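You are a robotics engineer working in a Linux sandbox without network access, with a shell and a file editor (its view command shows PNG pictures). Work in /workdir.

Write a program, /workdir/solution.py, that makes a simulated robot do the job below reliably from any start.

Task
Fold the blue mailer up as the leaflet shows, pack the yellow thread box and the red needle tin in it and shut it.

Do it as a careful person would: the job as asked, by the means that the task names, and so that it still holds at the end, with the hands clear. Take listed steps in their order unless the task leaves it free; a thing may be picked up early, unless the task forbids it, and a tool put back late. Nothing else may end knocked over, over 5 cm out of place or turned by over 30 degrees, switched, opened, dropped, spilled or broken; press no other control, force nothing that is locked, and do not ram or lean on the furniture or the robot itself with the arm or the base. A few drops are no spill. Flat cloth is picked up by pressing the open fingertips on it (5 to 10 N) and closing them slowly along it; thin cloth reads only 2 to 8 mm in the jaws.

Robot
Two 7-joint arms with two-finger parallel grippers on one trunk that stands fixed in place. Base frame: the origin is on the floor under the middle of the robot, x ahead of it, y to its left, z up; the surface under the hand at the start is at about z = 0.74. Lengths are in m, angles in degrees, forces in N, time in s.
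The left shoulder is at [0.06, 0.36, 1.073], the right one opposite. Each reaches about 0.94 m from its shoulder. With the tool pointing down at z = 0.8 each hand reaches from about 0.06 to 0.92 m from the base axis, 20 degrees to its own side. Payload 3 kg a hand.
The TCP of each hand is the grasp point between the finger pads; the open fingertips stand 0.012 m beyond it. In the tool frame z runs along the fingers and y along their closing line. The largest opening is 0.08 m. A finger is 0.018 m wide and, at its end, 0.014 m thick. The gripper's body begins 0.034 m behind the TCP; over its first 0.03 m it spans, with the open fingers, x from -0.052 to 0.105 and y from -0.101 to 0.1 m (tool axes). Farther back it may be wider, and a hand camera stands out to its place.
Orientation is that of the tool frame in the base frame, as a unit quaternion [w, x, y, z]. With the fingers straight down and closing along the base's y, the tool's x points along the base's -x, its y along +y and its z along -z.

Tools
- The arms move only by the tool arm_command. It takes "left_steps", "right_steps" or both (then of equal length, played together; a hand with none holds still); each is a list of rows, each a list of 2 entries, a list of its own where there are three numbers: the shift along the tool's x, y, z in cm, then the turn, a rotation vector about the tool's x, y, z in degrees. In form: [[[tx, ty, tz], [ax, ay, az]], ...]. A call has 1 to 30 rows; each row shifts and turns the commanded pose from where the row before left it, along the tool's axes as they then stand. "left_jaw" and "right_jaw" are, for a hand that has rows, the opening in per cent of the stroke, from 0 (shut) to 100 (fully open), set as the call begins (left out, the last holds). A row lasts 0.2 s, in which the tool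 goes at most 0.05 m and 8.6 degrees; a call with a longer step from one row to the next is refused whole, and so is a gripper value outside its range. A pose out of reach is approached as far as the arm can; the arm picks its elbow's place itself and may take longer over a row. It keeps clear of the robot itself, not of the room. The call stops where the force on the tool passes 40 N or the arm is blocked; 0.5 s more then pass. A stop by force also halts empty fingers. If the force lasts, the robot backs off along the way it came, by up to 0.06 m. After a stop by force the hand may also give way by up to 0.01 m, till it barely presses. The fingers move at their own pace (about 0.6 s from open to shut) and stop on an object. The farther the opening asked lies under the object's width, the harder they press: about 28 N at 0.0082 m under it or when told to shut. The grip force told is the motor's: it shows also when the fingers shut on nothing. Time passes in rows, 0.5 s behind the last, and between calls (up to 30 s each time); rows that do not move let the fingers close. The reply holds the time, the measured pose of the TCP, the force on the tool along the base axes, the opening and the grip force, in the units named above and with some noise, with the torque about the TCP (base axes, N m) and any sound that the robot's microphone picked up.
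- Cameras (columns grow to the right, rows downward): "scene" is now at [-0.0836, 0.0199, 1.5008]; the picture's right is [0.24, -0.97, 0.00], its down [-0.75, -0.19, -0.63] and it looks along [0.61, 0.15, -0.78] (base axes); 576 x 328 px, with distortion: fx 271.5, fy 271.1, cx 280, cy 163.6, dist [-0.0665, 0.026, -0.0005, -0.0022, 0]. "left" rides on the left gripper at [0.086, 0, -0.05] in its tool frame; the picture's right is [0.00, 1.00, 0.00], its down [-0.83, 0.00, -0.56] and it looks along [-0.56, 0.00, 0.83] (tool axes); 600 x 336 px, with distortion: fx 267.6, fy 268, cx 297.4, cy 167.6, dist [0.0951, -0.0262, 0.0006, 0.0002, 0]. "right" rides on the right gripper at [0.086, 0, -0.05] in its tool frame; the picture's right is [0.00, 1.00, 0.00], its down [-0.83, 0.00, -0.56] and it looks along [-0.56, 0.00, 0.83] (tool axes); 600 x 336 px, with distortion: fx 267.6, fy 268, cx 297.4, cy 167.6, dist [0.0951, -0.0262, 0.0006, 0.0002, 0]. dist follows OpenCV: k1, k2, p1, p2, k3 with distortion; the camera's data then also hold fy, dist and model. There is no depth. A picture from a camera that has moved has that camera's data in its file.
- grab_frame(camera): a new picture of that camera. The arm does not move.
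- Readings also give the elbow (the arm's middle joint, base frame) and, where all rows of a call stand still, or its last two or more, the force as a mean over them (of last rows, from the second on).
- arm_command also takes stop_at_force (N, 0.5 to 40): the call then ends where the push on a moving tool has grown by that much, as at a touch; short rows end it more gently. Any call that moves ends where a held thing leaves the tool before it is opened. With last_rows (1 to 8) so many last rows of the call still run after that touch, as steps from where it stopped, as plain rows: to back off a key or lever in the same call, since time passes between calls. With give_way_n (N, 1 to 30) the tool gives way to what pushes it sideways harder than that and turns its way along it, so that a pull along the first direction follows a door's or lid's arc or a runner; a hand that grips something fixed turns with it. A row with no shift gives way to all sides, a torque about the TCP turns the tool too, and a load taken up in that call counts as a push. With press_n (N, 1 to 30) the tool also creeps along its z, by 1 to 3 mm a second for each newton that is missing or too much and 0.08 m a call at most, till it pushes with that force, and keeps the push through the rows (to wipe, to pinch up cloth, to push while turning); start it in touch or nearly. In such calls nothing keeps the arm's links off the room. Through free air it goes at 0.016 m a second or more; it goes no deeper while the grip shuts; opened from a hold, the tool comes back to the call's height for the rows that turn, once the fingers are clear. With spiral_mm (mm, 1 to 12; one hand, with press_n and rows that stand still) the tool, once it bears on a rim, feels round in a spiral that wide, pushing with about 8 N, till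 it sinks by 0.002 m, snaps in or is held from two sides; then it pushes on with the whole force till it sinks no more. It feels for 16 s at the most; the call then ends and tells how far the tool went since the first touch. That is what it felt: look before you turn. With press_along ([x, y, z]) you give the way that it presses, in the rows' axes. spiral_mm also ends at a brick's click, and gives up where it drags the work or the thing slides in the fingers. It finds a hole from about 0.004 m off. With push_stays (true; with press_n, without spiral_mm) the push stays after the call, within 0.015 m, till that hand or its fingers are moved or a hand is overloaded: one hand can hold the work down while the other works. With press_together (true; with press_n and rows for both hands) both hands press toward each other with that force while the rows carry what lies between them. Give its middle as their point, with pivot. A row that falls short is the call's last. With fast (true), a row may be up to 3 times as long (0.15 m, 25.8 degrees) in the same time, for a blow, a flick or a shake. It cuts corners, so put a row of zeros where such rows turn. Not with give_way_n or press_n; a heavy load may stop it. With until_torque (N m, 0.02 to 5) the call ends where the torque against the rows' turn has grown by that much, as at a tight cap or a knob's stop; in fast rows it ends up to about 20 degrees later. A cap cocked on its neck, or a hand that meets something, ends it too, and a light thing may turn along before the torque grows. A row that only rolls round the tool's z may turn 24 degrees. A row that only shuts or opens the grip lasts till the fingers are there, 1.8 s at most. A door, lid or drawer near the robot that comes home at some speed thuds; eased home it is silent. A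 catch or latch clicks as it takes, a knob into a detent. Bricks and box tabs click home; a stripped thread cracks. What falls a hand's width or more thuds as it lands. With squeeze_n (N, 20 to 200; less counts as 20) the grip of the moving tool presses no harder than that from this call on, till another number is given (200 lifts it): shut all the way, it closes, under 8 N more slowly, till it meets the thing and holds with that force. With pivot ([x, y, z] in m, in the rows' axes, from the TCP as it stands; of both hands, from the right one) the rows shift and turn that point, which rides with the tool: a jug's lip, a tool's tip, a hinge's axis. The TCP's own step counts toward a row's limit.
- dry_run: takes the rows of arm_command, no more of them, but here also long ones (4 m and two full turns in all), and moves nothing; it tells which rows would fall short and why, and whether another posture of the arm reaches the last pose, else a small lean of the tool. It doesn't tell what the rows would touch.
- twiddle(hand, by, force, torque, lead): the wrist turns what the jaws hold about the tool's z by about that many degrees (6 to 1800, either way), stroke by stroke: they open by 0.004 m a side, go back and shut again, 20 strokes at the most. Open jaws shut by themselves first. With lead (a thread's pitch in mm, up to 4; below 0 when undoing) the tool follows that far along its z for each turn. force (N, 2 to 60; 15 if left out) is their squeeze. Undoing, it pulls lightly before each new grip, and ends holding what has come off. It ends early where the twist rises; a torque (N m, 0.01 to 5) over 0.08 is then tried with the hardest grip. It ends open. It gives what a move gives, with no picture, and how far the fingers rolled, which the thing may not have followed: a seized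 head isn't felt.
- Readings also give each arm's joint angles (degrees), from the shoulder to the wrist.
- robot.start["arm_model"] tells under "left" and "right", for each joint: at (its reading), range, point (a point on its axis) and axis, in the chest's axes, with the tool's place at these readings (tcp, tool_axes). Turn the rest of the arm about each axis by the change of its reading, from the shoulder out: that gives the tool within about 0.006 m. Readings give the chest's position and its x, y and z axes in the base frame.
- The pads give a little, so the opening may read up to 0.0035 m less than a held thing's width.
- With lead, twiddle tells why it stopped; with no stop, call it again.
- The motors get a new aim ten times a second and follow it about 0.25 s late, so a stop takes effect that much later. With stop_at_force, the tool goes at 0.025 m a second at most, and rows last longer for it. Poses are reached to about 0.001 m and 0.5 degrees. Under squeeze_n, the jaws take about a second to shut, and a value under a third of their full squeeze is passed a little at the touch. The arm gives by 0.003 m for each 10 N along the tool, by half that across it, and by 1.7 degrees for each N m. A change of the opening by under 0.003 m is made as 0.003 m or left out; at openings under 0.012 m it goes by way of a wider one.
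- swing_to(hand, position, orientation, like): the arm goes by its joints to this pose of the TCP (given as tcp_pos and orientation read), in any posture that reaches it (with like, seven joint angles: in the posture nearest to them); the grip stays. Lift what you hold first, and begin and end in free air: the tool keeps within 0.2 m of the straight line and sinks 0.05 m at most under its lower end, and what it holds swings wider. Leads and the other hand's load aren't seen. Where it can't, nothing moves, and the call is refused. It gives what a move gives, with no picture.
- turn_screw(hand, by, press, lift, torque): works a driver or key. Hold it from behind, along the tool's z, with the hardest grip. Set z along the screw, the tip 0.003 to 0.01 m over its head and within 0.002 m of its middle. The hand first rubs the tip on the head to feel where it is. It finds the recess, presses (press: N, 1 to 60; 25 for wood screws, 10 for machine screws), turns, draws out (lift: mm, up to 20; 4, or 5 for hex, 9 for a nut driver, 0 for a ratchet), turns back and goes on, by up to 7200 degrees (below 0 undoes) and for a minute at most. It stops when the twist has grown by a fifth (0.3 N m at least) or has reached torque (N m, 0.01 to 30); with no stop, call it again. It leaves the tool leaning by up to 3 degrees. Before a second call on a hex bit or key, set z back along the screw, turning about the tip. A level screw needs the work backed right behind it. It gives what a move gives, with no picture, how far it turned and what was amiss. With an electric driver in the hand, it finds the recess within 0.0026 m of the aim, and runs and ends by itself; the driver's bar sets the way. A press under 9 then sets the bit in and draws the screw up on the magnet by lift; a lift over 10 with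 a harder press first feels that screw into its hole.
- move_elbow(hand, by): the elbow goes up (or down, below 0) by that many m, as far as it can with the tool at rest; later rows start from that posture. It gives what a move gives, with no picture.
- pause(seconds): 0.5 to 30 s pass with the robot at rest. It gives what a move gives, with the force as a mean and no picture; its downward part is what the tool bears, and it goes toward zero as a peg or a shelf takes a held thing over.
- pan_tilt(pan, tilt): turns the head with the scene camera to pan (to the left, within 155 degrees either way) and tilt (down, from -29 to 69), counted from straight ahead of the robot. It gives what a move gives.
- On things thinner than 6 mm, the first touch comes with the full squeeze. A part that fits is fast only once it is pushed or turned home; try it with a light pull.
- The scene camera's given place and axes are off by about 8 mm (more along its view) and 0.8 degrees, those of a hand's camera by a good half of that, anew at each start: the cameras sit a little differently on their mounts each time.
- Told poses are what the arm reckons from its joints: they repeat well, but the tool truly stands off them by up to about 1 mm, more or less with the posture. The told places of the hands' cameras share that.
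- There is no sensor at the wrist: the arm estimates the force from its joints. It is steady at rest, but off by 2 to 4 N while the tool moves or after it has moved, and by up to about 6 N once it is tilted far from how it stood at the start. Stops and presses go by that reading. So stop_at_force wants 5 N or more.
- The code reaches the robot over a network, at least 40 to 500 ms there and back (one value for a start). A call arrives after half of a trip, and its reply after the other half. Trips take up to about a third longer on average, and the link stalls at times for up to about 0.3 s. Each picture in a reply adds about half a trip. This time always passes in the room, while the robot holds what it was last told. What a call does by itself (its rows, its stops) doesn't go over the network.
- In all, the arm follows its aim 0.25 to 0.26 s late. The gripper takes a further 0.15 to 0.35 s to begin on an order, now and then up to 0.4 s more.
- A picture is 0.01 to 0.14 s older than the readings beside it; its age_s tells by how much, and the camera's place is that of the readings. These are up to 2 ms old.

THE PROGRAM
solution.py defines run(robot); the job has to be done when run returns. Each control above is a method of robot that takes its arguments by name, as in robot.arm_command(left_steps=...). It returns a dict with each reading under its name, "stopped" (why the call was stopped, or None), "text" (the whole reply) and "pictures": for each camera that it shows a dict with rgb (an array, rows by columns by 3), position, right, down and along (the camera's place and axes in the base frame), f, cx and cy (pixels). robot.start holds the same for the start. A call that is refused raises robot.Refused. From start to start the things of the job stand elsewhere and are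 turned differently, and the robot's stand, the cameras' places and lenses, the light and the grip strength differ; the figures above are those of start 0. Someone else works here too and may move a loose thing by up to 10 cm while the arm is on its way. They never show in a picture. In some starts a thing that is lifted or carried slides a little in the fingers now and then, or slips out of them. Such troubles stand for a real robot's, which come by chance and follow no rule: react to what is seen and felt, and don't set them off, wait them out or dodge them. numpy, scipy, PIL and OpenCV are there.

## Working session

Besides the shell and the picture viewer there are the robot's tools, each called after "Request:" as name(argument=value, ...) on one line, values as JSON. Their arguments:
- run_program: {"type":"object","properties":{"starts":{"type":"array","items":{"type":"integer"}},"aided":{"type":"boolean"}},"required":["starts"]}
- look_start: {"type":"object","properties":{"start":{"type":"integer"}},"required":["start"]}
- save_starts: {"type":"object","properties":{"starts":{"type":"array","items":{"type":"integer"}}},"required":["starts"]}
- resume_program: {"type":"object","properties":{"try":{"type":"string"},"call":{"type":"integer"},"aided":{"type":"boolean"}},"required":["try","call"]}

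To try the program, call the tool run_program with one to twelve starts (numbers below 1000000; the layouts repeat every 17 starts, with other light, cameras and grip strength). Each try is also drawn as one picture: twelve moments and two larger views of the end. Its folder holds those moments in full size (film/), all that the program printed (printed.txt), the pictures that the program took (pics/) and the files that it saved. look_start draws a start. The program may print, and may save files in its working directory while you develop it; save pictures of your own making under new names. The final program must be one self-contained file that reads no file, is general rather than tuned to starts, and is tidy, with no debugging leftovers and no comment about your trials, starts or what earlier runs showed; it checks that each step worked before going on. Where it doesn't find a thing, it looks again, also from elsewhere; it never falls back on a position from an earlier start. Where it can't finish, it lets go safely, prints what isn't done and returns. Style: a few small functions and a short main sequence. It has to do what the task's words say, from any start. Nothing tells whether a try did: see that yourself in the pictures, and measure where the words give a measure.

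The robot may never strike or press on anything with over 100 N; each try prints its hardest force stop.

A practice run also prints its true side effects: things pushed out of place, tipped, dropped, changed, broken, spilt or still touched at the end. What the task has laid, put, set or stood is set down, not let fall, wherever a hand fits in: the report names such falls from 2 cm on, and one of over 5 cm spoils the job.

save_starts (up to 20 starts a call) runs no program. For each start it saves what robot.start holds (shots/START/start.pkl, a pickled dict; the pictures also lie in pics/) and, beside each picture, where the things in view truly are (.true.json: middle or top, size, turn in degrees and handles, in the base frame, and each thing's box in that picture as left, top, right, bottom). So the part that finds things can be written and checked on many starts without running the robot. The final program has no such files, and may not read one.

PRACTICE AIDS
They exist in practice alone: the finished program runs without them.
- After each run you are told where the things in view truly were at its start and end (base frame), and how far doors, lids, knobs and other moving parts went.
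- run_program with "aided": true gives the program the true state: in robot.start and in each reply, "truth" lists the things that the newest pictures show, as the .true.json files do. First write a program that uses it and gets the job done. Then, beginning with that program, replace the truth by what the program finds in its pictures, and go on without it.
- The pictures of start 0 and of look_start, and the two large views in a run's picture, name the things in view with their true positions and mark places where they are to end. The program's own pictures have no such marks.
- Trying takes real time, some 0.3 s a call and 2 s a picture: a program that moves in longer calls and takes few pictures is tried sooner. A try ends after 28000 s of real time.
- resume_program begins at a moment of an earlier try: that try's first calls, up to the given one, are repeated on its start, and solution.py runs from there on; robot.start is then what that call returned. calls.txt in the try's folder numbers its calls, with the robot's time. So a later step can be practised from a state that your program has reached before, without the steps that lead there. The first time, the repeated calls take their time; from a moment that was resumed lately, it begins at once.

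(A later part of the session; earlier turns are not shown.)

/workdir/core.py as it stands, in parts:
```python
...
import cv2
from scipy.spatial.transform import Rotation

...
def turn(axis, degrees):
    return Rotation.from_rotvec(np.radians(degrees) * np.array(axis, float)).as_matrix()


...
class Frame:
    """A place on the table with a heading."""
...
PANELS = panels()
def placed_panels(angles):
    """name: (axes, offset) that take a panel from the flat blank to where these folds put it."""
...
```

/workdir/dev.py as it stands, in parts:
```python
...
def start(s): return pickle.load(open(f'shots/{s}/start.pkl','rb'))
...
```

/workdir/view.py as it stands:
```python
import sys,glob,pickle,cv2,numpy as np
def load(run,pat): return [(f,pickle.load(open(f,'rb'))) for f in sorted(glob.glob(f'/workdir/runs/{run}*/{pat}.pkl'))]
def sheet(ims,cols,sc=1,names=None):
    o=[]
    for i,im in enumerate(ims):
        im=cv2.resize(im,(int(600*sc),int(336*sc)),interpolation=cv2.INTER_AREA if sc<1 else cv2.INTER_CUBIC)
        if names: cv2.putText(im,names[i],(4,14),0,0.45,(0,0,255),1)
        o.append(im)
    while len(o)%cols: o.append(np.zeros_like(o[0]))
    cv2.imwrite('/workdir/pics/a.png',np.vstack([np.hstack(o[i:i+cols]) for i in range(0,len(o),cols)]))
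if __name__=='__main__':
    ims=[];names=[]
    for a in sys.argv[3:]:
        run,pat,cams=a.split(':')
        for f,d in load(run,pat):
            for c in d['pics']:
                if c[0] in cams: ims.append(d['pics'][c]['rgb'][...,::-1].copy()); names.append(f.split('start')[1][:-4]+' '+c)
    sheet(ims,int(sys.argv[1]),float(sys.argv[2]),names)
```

View /workdir/pics/a.png

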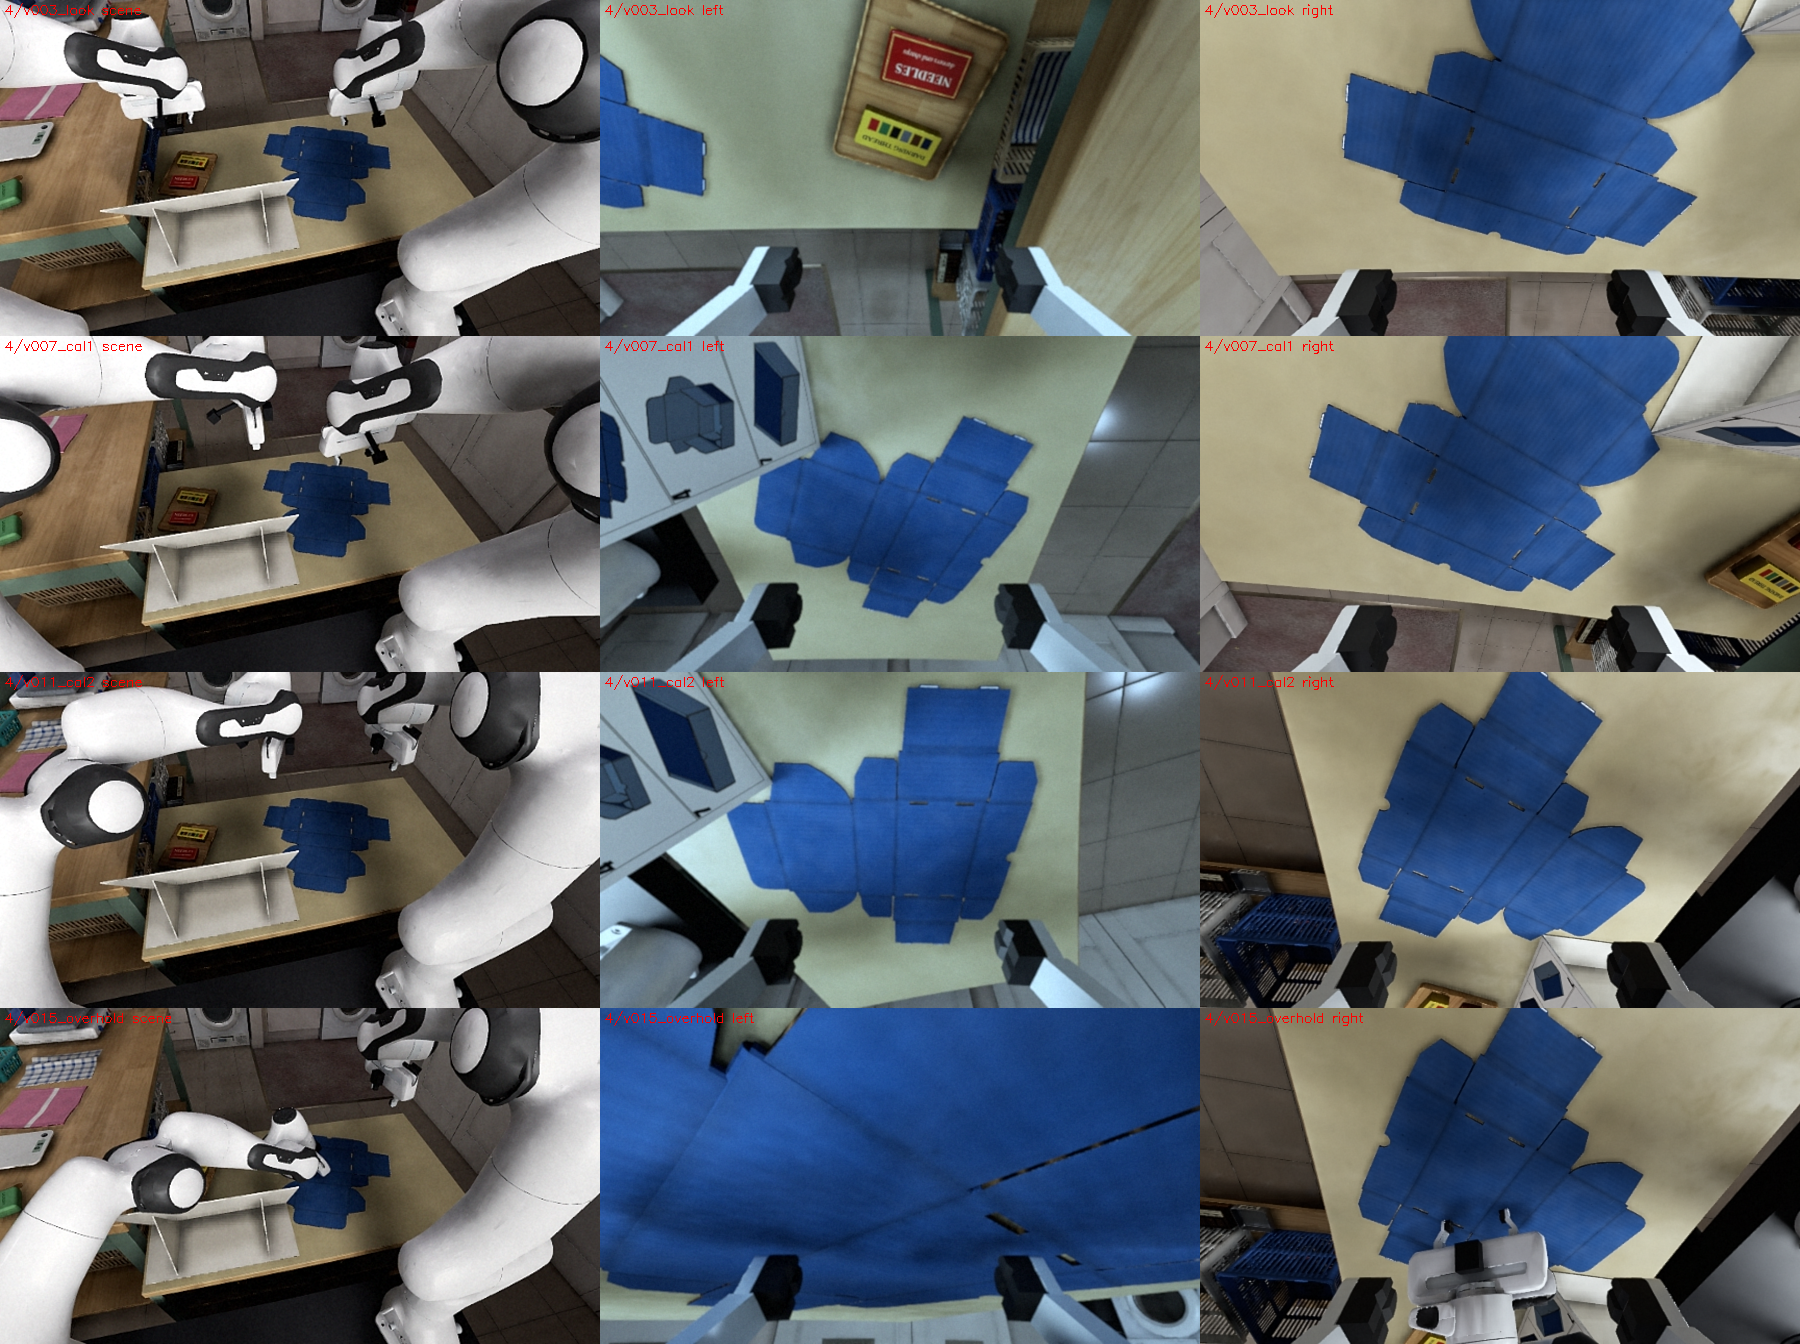

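```bash
cd /workdir; python3 -c "
import view,dev
ims=[dev.start(n)['pictures']['scene']['rgb'][...,::-1].copy() for n in range(17)]
view.sheet(ims,4,0.8,[str(n) for n in range(17)])
print([ (n,dev.start(n)['head pan, tilt']) for n in range(17)])
print(dev.start(0).keys())
"
```

```text
[(0, [13.9, 50.9]), (1, [2.6, 47.0]), (2, [-2.6, 49.3]), (3, [-3.8, 46.8]), (4, [-11.6, 48.5]), (5, [4.7, 46.0]), (6, [6.9, 50.1]), (7, [-15.5, 49.4]), (8, [-0.4, 48.3]), (9, [0.6, 48.0]), (10, [-4.7, 47.9]), (11, [-3.6, 48.8]), (12, [-3.0, 45.0]), (13, [-5.4, 45.8]), (14, [2.8, 45.5]), (15, [1.3, 49.0]), (16, [6.1, 50.0])]
dict_keys(['stopped', 'text', 'time_s', 'left_tcp_pos', 'left_orientation', 'left_wrist_force', 'left_torque', 'left_finger_gap', 'left_finger_force', 'left_joint angles', 'left_elbow', 'right_tcp_pos', 'right_orientation', 'right_wrist_force', 'right_torque', 'right_finger_gap', 'right_finger_force', 'right_joint angles', 'right_elbow', 'chest position', 'chest axes', 'head pan, tilt', 'pictures', 'arm_model'])
```

View /workdir/pics/a.png

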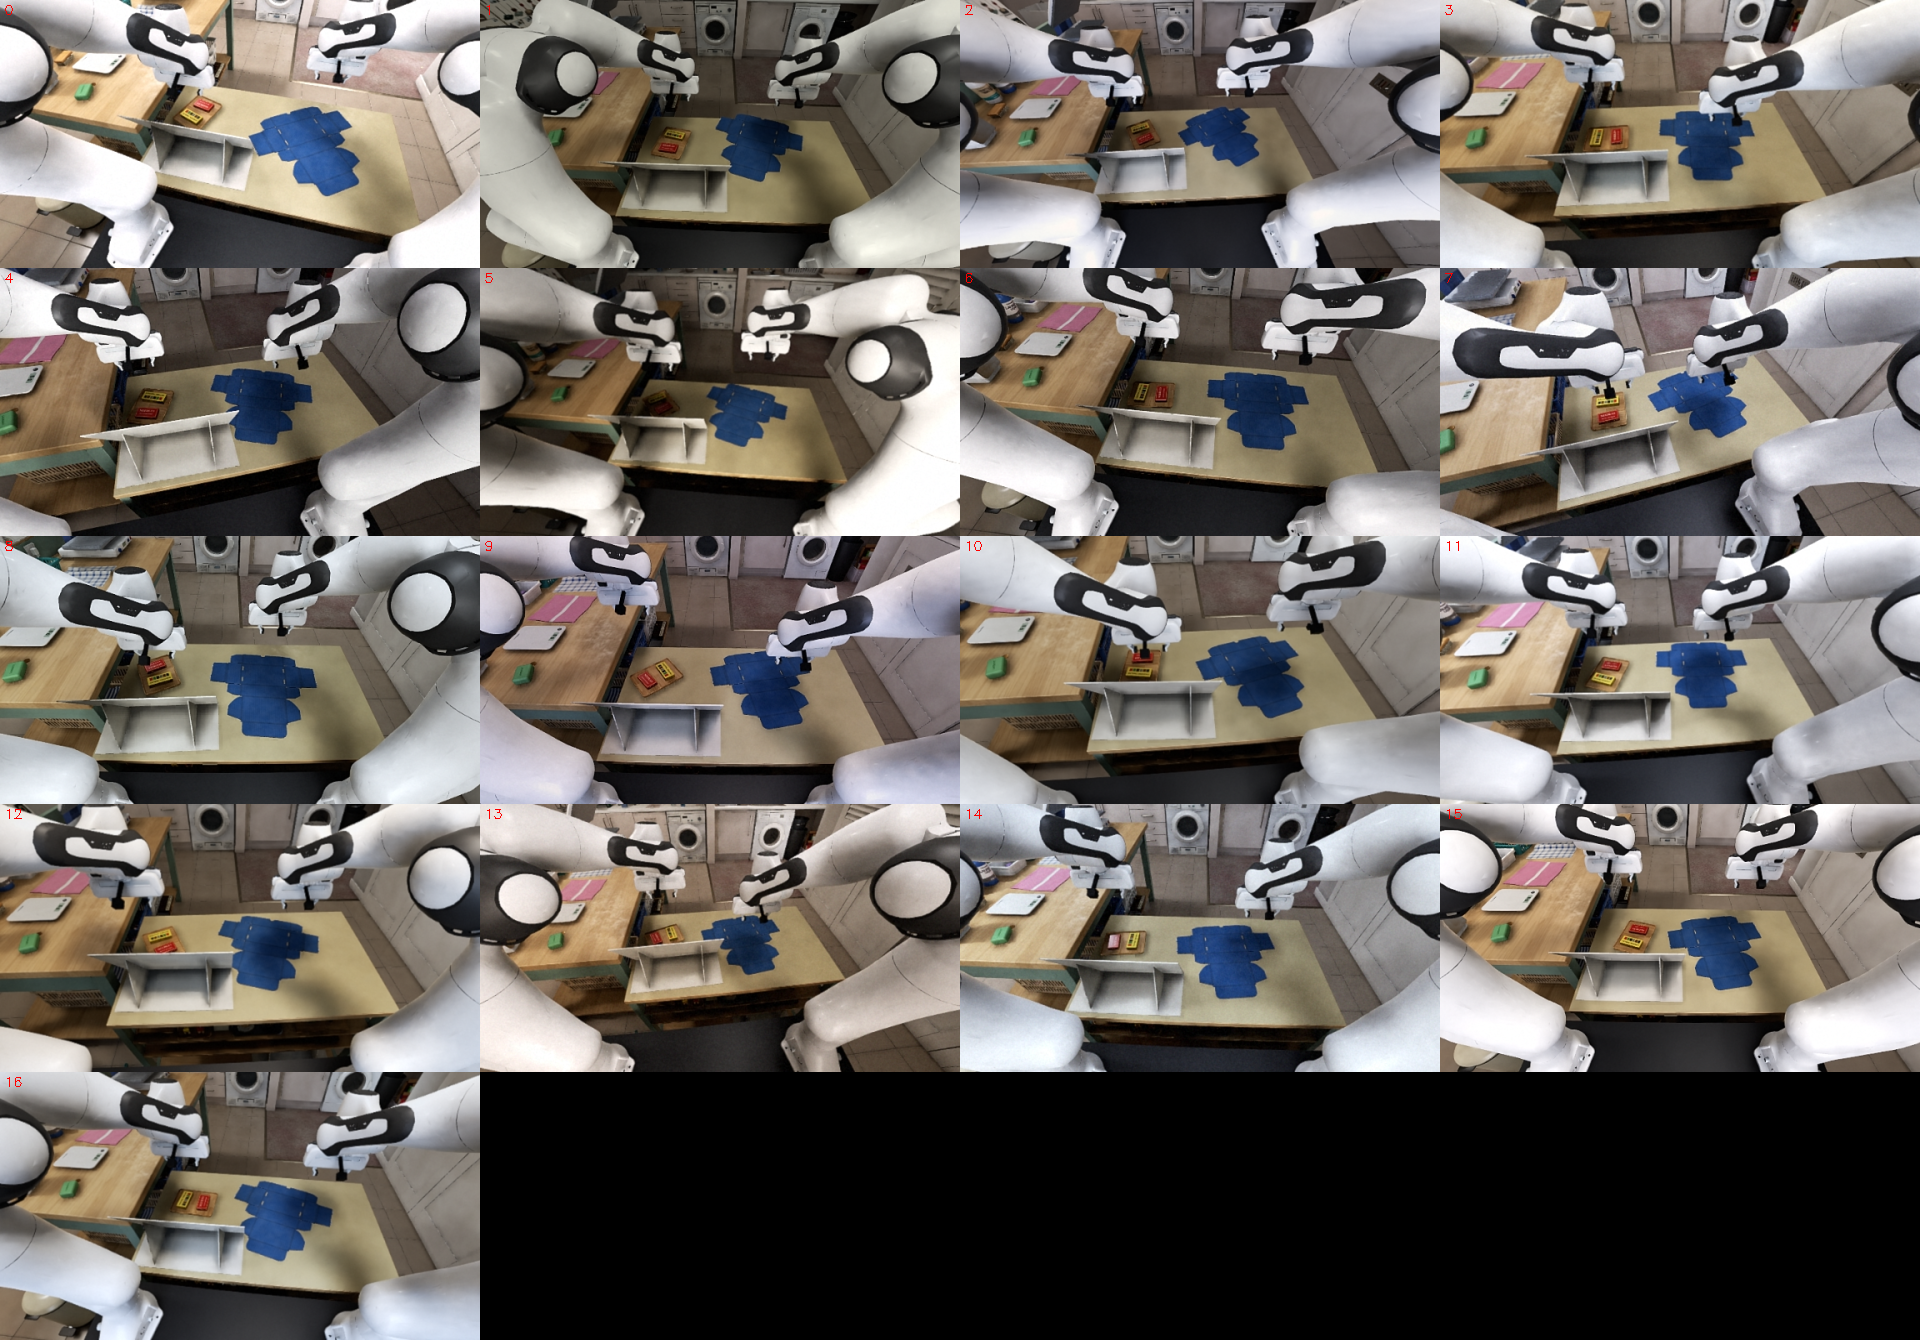

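```bash
cd /workdir; cat > eyes.py <<'EOF'


# ---------------------------------------------------------------- seeing

class View:
    """One picture, freed of distortion, with the place it was taken from."""

    def __init__(self, picture, mount):
        self.lens = np.array([[picture["f"], 0, picture["cx"]], [0, picture["fy"], picture["cy"]], [0, 0, 1]])
        free = lambda image: cv2.undistort(image, self.lens, np.array(picture["dist"], float))
        self.rgb = free(picture["rgb"].astype(np.float32))
        self.inside = cv2.erode(free(np.ones(self.rgb.shape[:2], np.float32)), np.ones((9, 9)), borderValue=0) > 0.99
        self.place, self.mount = 1000 * np.array(picture["position"]), mount
        self.axes = np.column_stack([picture[key] for key in ("right", "down", "along")])
        red, _, blue = cv2.split(self.rgb)
        self.blue = edge_distance(blue - red, (blue - red) / (blue + red + 20) > 0.3)

    def pixels(self, points):
        """Where points appear, allowing for how the camera sits on its mount."""
        local = ((points - self.place) @ self.axes - self.mount[:3]) @ turn(self.mount[3:], 1)
        return local[..., :2] / np.maximum(local[..., 2:], 10) * np.diag(self.lens)[:2] + self.lens[:2, 2]

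    def filled(self, polygons):
        mask = np.zeros(self.inside.shape, np.uint8)
        for polygon in polygons:
            cv2.fillPoly(mask, [np.round(16 * self.pixels(polygon)).astype(np.int32)], 1, shift=4)
        return mask


def sample(image, pixels, mode="nearest"):
    return map_coordinates(image, [pixels[..., 1], pixels[..., 0]], order=1, mode=mode)


def edge_distance(tone, rough):
    """Signed distance in pixels from a region's edge, taken where the tone is halfway between its two sides."""
    rough, ring = cv2.medianBlur(rough.astype(np.uint8), 3), np.ones((3, 3))
    def mean(mask):
        mask = cv2.erode(mask, ring).astype(np.float32)
        return cv2.GaussianBlur(tone * mask, (0, 0), 3) / (cv2.GaussianBlur(mask, (0, 0), 3) + 1e-6)
    share = np.clip((tone - mean(1 - rough)) / np.maximum(mean(rough) - mean(1 - rough), 10), 0, 1)
    share = np.clip(share, cv2.erode(rough, ring), cv2.dilate(rough, ring, iterations=2))
    fine = (cv2.resize(share, None, fx=3, fy=3) > 0.5).astype(np.uint8)
    distance = lambda mask: np.maximum(cv2.distanceTransform(mask, cv2.DIST_L2, 5) - 0.5, 0)
    return cv2.resize(np.clip(distance(1 - fine) - distance(fine), -900, 900), tone.shape[::-1], interpolation=cv2.INTER_AREA) / 3


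def border(outline, step=5.0):
    corners = np.array(outline, float)
    return np.vstack([np.linspace(a, b, int(np.linalg.norm(b - a) / step) + 1, endpoint=False)
                      for a, b in zip(corners, np.roll(corners, -1, 0))])


BORDERS = {name: border(panel[3]) for name, panel in PANELS.items()}


def silhouette(view, box, folds):
    """The points of each panel's border that the camera should see against something other than card."""
    placed, faces = placed_panels(folds), {}
    for name, points in BORDERS.items():
        axes, offset = placed[name]
        upper = (box.local(view.place) - offset) @ axes[:, 2] > 1.5
        faces[name] = np.c_[points, np.full(len(points), 3.0 * upper)]
    world = {name: box.world(face @ placed[name][0].T + placed[name][1]) for name, face in faces.items()}
    mask = cv2.morphologyEx(view.filled(world.values()), cv2.MORPH_CLOSE, np.ones((5, 5)))
    rim = (view.inside & (cv2.distanceTransform(mask, cv2.DIST_L2, 3) < 2)).astype(np.float32)
    return {name: face[sample(rim, view.pixels(world[name]), "constant") > 0.7] for name, face in faces.items()}


def in_place(points, folds):
    placed = placed_panels(folds)
    return np.vstack([part @ placed[name][0].T + placed[name][1] for name, part in points.items()])


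def softened(misses, scale):
    """Misses that count less and less beyond the scale, so that hidden edges don't pull."""
    return np.sign(misses) * np.sqrt(np.log1p((misses / scale) ** 2))


def fit_mailer(views, box, folds, free=(), mounts=(), scales=(6, 2, 0.8)):
    """Shifts the mailer, bends its free creases and, if asked, corrects camera mounts till its outline matches."""
    first = np.r_[box.x, box.y, box.yaw, [folds.get(name, 0) for name in free], np.zeros(6 * len(mounts))]
    spread = np.r_[10, 10, 4, np.full(len(free), 4.0), np.tile([1, 1, 1, 0.12, 0.12, 0.12], len(mounts))]

    def unpack(values):
        for mount, correction in zip(mounts, values[3 + len(free):].reshape(-1, 6)):
            mount[:] = correction
        return Frame(*values[:3]), {**folds, **dict(zip(free, values[3:]))}

    def misses(values):
        frame, angles = unpack(values)
        return np.concatenate([sample(view.blue, view.pixels(frame.world(in_place(points, angles))))
                               for view, points in zip(views, outlines)])
    values = first
    for scale in scales:
        outlines = [silhouette(view, *unpack(values)) for view in views]
        values = least_squares(lambda q: np.r_[softened(misses(q), scale), (q - first) / spread], values,
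                               x_scale=spread, ftol=1e-3, max_nfev=25).x
    return *unpack(values), np.abs(misses(values)) < 1.2


def search_mailer(views, box, folds, reach=130, swing=32):
    """The place around a guess where the mailer's outline and its inside best match the blue in the pictures."""
    outlines = [in_place(silhouette(view, box, folds), folds)[::3] for view in views]
    middles = in_place({name: np.c_[(points[::12] + points.mean(0)) / 2, np.ones(len(points[::12]))]
                        for name, points in BORDERS.items()}, folds)
    shifts = np.mgrid[-reach:reach + 1:10, -reach:reach + 1:10, 0:1].reshape(3, -1).T
    found = []
    for yaw in box.yaw + np.arange(-swing, swing + 1, 4):
        frame = Frame(box.x, box.y, yaw)
        miss = lambda view, points: sample(view.blue, view.pixels(frame.world(points) + shifts[:, None]))
        cost = sum(np.minimum(abs(miss(view, points)), 10).sum(1) + np.clip(miss(view, middles), 0, 10).sum(1)
                   for view, points in zip(views, outlines))
        found.append((cost.min(), *(frame.origin + shifts[cost.argmin()])[:2], yaw))
    return Frame(*min(found)[1:])
EOF
sed -i 's/^from scipy.spatial.transform import Rotation/from scipy.ndimage import map_coordinates\nfrom scipy.optimize import least_squares\nfrom scipy.spatial.transform import Rotation/' core.py
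cat > vt.py <<'EOF'
"""Offline test bench for the vision code."""
import sys,time,glob,pickle,view as V,dev
exec(open('core.py').read()+open('eyes.py').read())
np.set_printoptions(precision=1,suppress=True,linewidth=200)
NAME={'F':'front','B':'back','Lid':'lid','Tuck':'tuck'}
for k,n in dict(fe='front ear',be='back ear',O='outer',T='top',I='inner',W='wing').items():
    NAME[k+'+']=(n,1); NAME[k+'-']=(n,-1)
def truebox(things):
    m=things.get('blue mailer')
    if not m: return None
    yaw=m['yaw']-90
    ax=[(t['axis'],k) for k,t in things.items() if k in('blue mailer front wall','blue mailer back wall')]
    return Frame(1000*m['centre'][0],1000*m['centre'][1],yaw)
def folds(d): return {NAME[k]:a for k,a in d['angles'].items()}
def draw(view,box,f):
    im=cv2.resize(np.clip(view.rgb[...,::-1],0,255).astype(np.uint8),None,fx=2,fy=2,interpolation=cv2.INTER_CUBIC)
    px=view.pixels(box.world(in_place(silhouette(view,box,f),f))); d=sample(view.blue,px)
    for p,e in zip(px,d): cv2.circle(im,tuple(np.round((2*p+.5)*8).astype(int)),12,(0,255,0) if abs(e)<1.2 else (0,0,255),-1,cv2.LINE_AA,3)
    return im
def err(b,t): return np.r_[t.local(b.origin)[:2],(b.yaw-t.yaw+180)%360-180]
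def calibrate(run,tags=('cal1','cal2'),cams=('scene','left','right')):
    mounts={c:np.zeros(6) for c in ('scene','left','right')}
    D=[V.load(run,'v*_'+t)[0][1] for t in tags]; t=truebox(D[0]['things'])
    views=[View(d['pics'][c],mounts[c]) for d in D for c in cams]
    b,_,ok=fit_mailer(views,Frame(t.x+5,t.y-5,t.yaw+2),{},mounts=list(mounts.values()),scales=(10,4,1.5,.8))
    return mounts,b,t,ok,views
if __name__=='__main__':
    for n in (4,5,7,12,13,16):
        t0=time.time(); m,b,t,ok,views=calibrate(f'066_start{n}')
        print(n,err(b,t),round(ok.mean(),2),len(ok),*m.values(),round(time.time()-t0,1))
        if n==4: V.sheet([draw(v,b,{}) for v in views[1:3]+views[4:6]],2,1.6)
EOF
OMP_NUM_THREADS=1 python3 vt.py
```

```text
4 [ 1.   0.1 -0.5] 0.96 2206 [ 2.   0.  -0.6  0.1  0.8  0.2] [  0.1  -0.2 -12.7  -0.4   0.2  -0.1] [-0.1 -2.7 -1.2  0.1 -0.3 -0. ] 3.2
5 [-1.1  0.9 -0.1] 0.98 2188 [-0.2 -0.2 -3.4  0.3  0.2 -0. ] [-2.8  1.7 -0.6 -0.5 -0.4  0. ] [-0.1  0.8  7.2 -0.1  0.1  0. ] 3.7
7 [-0.3 -2.   0.2] 0.98 2196 [-0.8 -0.9 -0.5  0.4 -0.3  0.1] [ 0.1  3.1  3.8 -0.3  0.3 -0.1] [-1.  -1.1 -1.4  0.3 -0.4  0.3] 3.8
12 [ 0.9 -0.4 -0.6] 0.95 2176 [-0.1 -1.3 -1.6  0.9  0.2 -0.3] [ 0.   1.3 -0.4 -0.2 -0.2  0. ] [ 0.2  0.  -3.1  0.1  0.2 -0.1] 2.7
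13 [ 1.7 -0.6  0.3] 0.95 2177 [-0.4  1.5 -0.4 -0.6 -0.1  0.3] [ 0.1 -0.8  1.7  0.3  0.2 -0.3] [-0.6  5.4  4.4 -0.6 -0.5  0.2] 3.6
16 [ 1.1 -1.4  0.4] 0.94 2183 [-0.4 -0.4 -8.7  0.5  0.1  0. ] [-0.4  0.1  5.8  0.2 -0.2  0.2] [ 0.7  2.3  1.2 -0.2  0.2 -0.3] 3.4
```

View /workdir/pics/a.png

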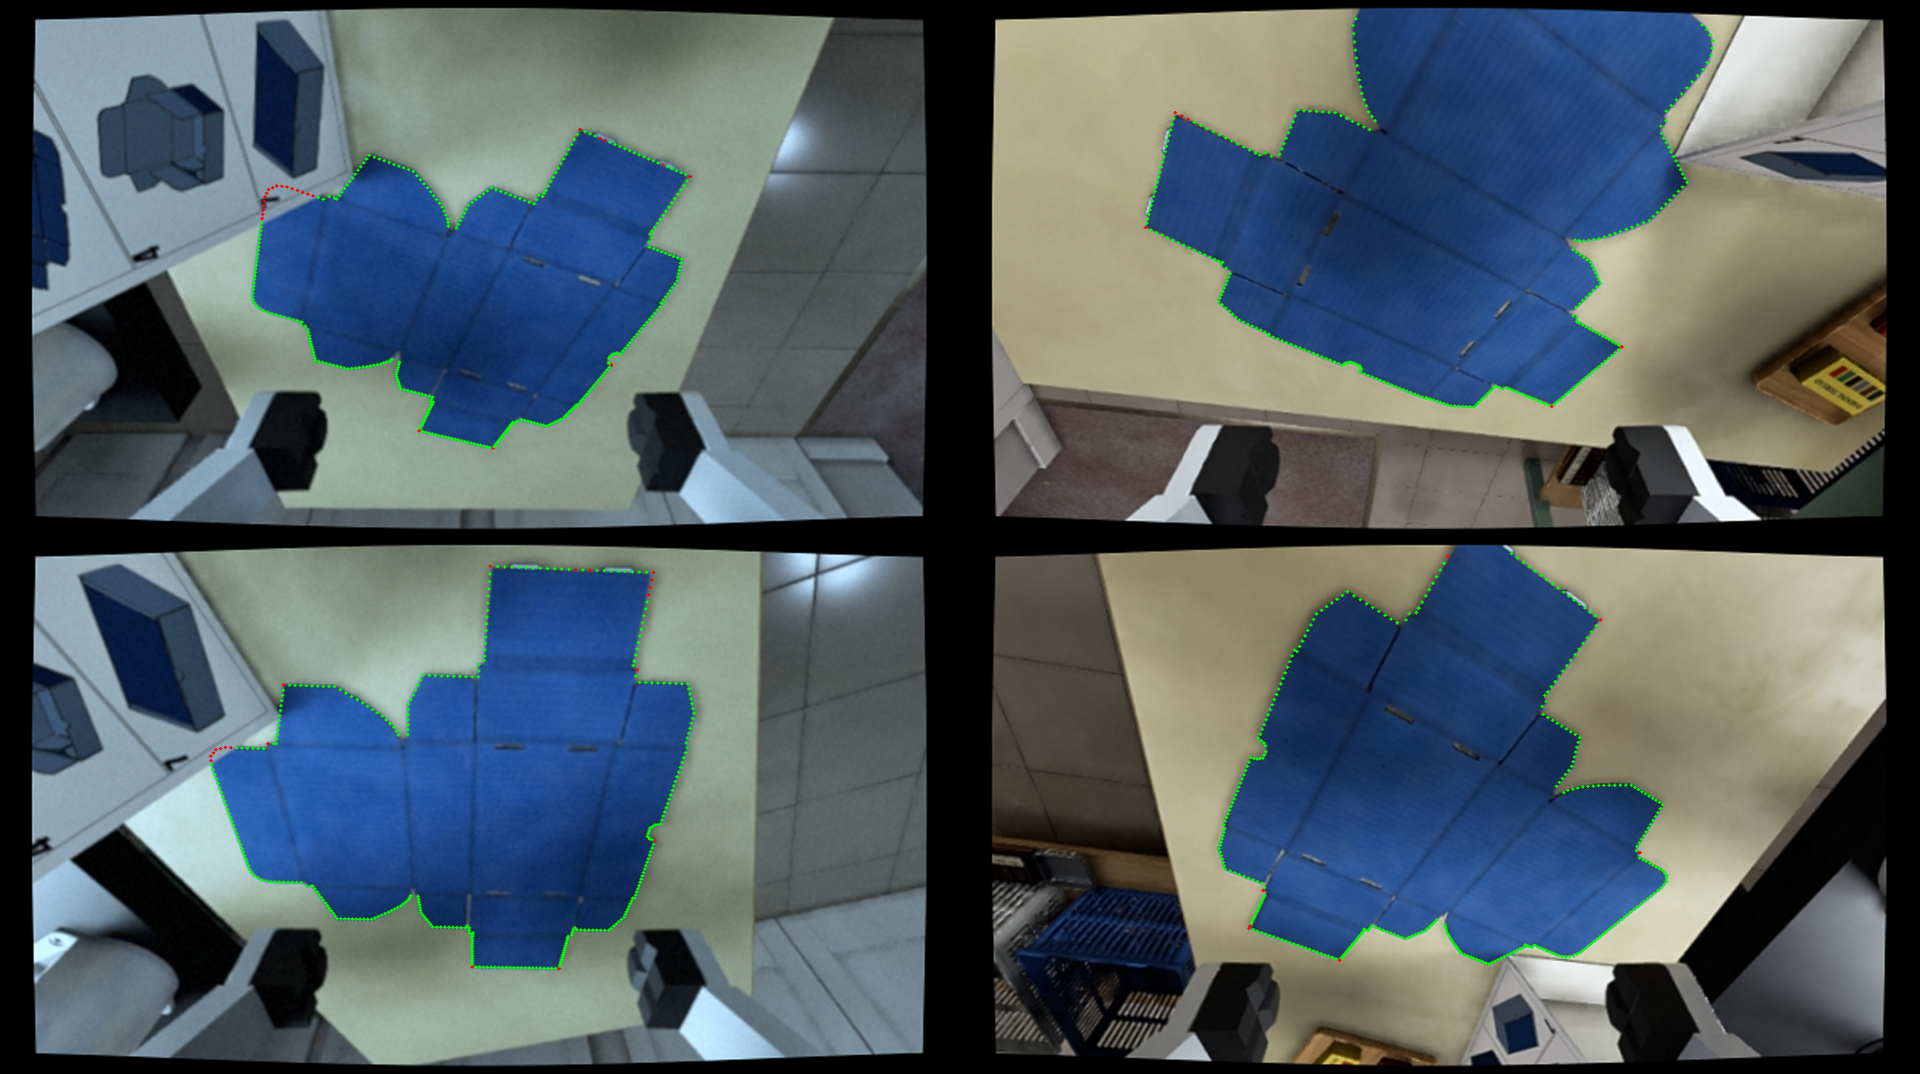

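```bash
cd /workdir; cat > vt2.py <<'EOF'
exec(open('vt.py').read().split("if __name__")[0])
src=open('eyes.py').read()
for sp in ('[1, 1, 1, 0.12, 0.12, 0.12]','[3, 3, 3, 0.4, 0.4, 0.4]'):
  exec(src.replace('[1, 1, 1, 0.12, 0.12, 0.12]',sp))
  for tags in (('cal1','cal2'),('look','cal1','cal2')):
    print(sp,tags)
    acc={}
    for n in (4,5,7,12,13,16):
        m,b,t,ok,views=calibrate(f'066_start{n}',tags)
        print(n,err(b,t),round(ok.mean(),2),m['left'],m['right'])
        for v in views:
            if v.rgb.shape[1]<600: continue
            for name,p in silhouette(v,b,{}).items():
                if len(p)==0: continue
                W=b.world(p); d=sample(v.blue,v.pixels(W))*np.linalg.norm(W-v.place,axis=1)/268
                for q,e in zip(p,d):
                    if abs(e)<4: acc.setdefault((round(q[0]),round(abs(q[1]))),[]).append(e)
im=np.full((760,1400,3),255,np.uint8)
for (u,v),e in acc.items():
    e=np.median(e); c=(int((u+310)*3.1),int(740-v*3.1)); cv2.circle(im,c,2,(0,0,0),-1)
    if len(acc[u,v])>8: cv2.putText(im,'%d'%round(10*e),(c[0]+3,c[1]-3),0,.38,(0,0,255) if e>0 else (255,0,0))
cv2.imwrite('pics/a.png',im)
EOF
OMP_NUM_THREADS=1 python3 vt2.py
```

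```text
[1, 1, 1, 0.12, 0.12, 0.12] ('cal1', 'cal2')
4 [ 1.   0.1 -0.5] 0.96 [  0.1  -0.2 -12.7  -0.4   0.2  -0.1] [-0.1 -2.7 -1.2  0.1 -0.3 -0. ]
5 [-1.1  0.9 -0.1] 0.98 [-2.8  1.7 -0.6 -0.5 -0.4  0. ] [-0.1  0.8  7.2 -0.1  0.1  0. ]
7 [-0.3 -2.   0.2] 0.98 [ 0.1  3.1  3.8 -0.3  0.3 -0.1] [-1.  -1.1 -1.4  0.3 -0.4  0.3]
12 [ 0.9 -0.4 -0.6] 0.95 [ 0.   1.3 -0.4 -0.2 -0.2  0. ] [ 0.2  0.  -3.1  0.1  0.2 -0.1]
13 [ 1.7 -0.6  0.3] 0.95 [ 0.1 -0.8  1.7  0.3  0.2 -0.3] [-0.6  5.4  4.4 -0.6 -0.5  0.2]
16 [ 1.1 -1.4  0.4] 0.94 [-0.4  0.1  5.8  0.2 -0.2  0.2] [ 0.7  2.3  1.2 -0.2  0.2 -0.3]
[1, 1, 1, 0.12, 0.12, 0.12] ('look', 'cal1', 'cal2')
4 [ 0.8  0.5 -0.4] 0.95 [ -0.    0.1 -13.4  -0.4   0.2  -0.2] [-0.1 -3.2 -1.   0.1 -0.3 -0.1]
5 [-1.1  0.8  0.1] 0.98 [-2.4  1.6 -0.4 -0.5 -0.4 -0.2] [-0.1  0.8  7.  -0.1  0.1 -0.1]
7 [-0.5 -1.7  0.2] 0.94 [-0.   3.3  3.3 -0.3  0.3 -0.1] [-0.3 -1.5 -1.4  0.3 -0.5  0.3]
12 [ 0.5 -0.4 -0.4] 0.95 [ 0.1  1.  -0.5 -0.2 -0.3 -0.2] [ 0.2  0.  -3.6  0.1  0.3 -0.2]
13 [ 1.6 -0.   0.5] 0.94 [-0.1 -0.9  1.3  0.3  0.2 -0.5] [-0.8  4.9  4.8 -0.7 -0.4  0.1]
16 [ 0.8 -1.2  0.4] 0.93 [-0.5 -0.   5.2  0.2 -0.3  0.2] [ 0.9  1.8  1.2 -0.2  0.2 -0.3]
[3, 3, 3, 0.4, 0.4, 0.4] ('cal1', 'cal2')
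4 [ 1.   0.2 -0.5] 0.95 [  0.    0.1 -13.3  -0.4   0.2  -0.1] [ 0.2 -0.9 -1.6  0.4 -0.4 -0. ]
5 [-1.1  0.9 -0.1] 0.98 [-1.1  0.8 -0.4 -0.6 -0.6  0. ] [-0.1  0.3  7.6 -0.2  0.1  0.1]
7 [-0.3 -2.1  0.1] 0.98 [ 0.1  1.4  4.2 -0.5  0.3 -0. ] [-0.2 -0.8 -1.6  0.3 -0.5  0.4]
12 [ 0.7 -0.5 -0.5] 0.96 [ 0.   1.1 -0.1 -0.2 -0.2 -0. ] [ 0.1  0.3 -3.4  0.1  0.2 -0.2]
13 [ 1.4 -0.3  0.3] 0.94 [-0.1 -0.5  1.4  0.4  0.2 -0.3] [-0.1  0.9  5.  -1.2 -0.5  0.3]
16 [ 0.9 -1.4  0.4] 0.95 [-0.5 -0.1  6.   0.2 -0.2  0.2] [ 0.8  1.5  1.5 -0.3  0.2 -0.3]
[3, 3, 3, 0.4, 0.4, 0.4] ('look', 'cal1', 'cal2')
4 [ 1.   0.5 -0.3] 0.94 [  0.1   0.1 -13.8  -0.4   0.2  -0.3] [-0.  -2.3 -1.3  0.2 -0.3 -0.1]
5 [-1.1  0.8  0. ] 0.98 [-1.3  0.6 -0.3 -0.6 -0.6 -0.2] [-0.4  0.4  7.2 -0.2  0.1 -0.1]
7 [-0.4 -1.8  0.1] 0.93 [ 0.   0.8  3.9 -0.5  0.3 -0.1] [-0.1 -0.4 -1.5  0.4 -0.5  0.4]
12 [ 0.4 -0.3 -0.4] 0.95 [ 0.3  0.9 -0.4 -0.2 -0.3 -0.2] [ 0.1  0.  -3.7  0.1  0.3 -0.3]
13 [1.3 0.1 0.4] 0.93 [-0.3 -0.5  1.3  0.4  0.2 -0.5] [-0.4  0.8  5.2 -1.2 -0.5  0.2]
16 [ 0.6 -1.2  0.4] 0.94 [-0.4  0.   5.3  0.2 -0.3  0.2] [ 0.8  0.8  1.4 -0.3  0.2 -0.3]
```

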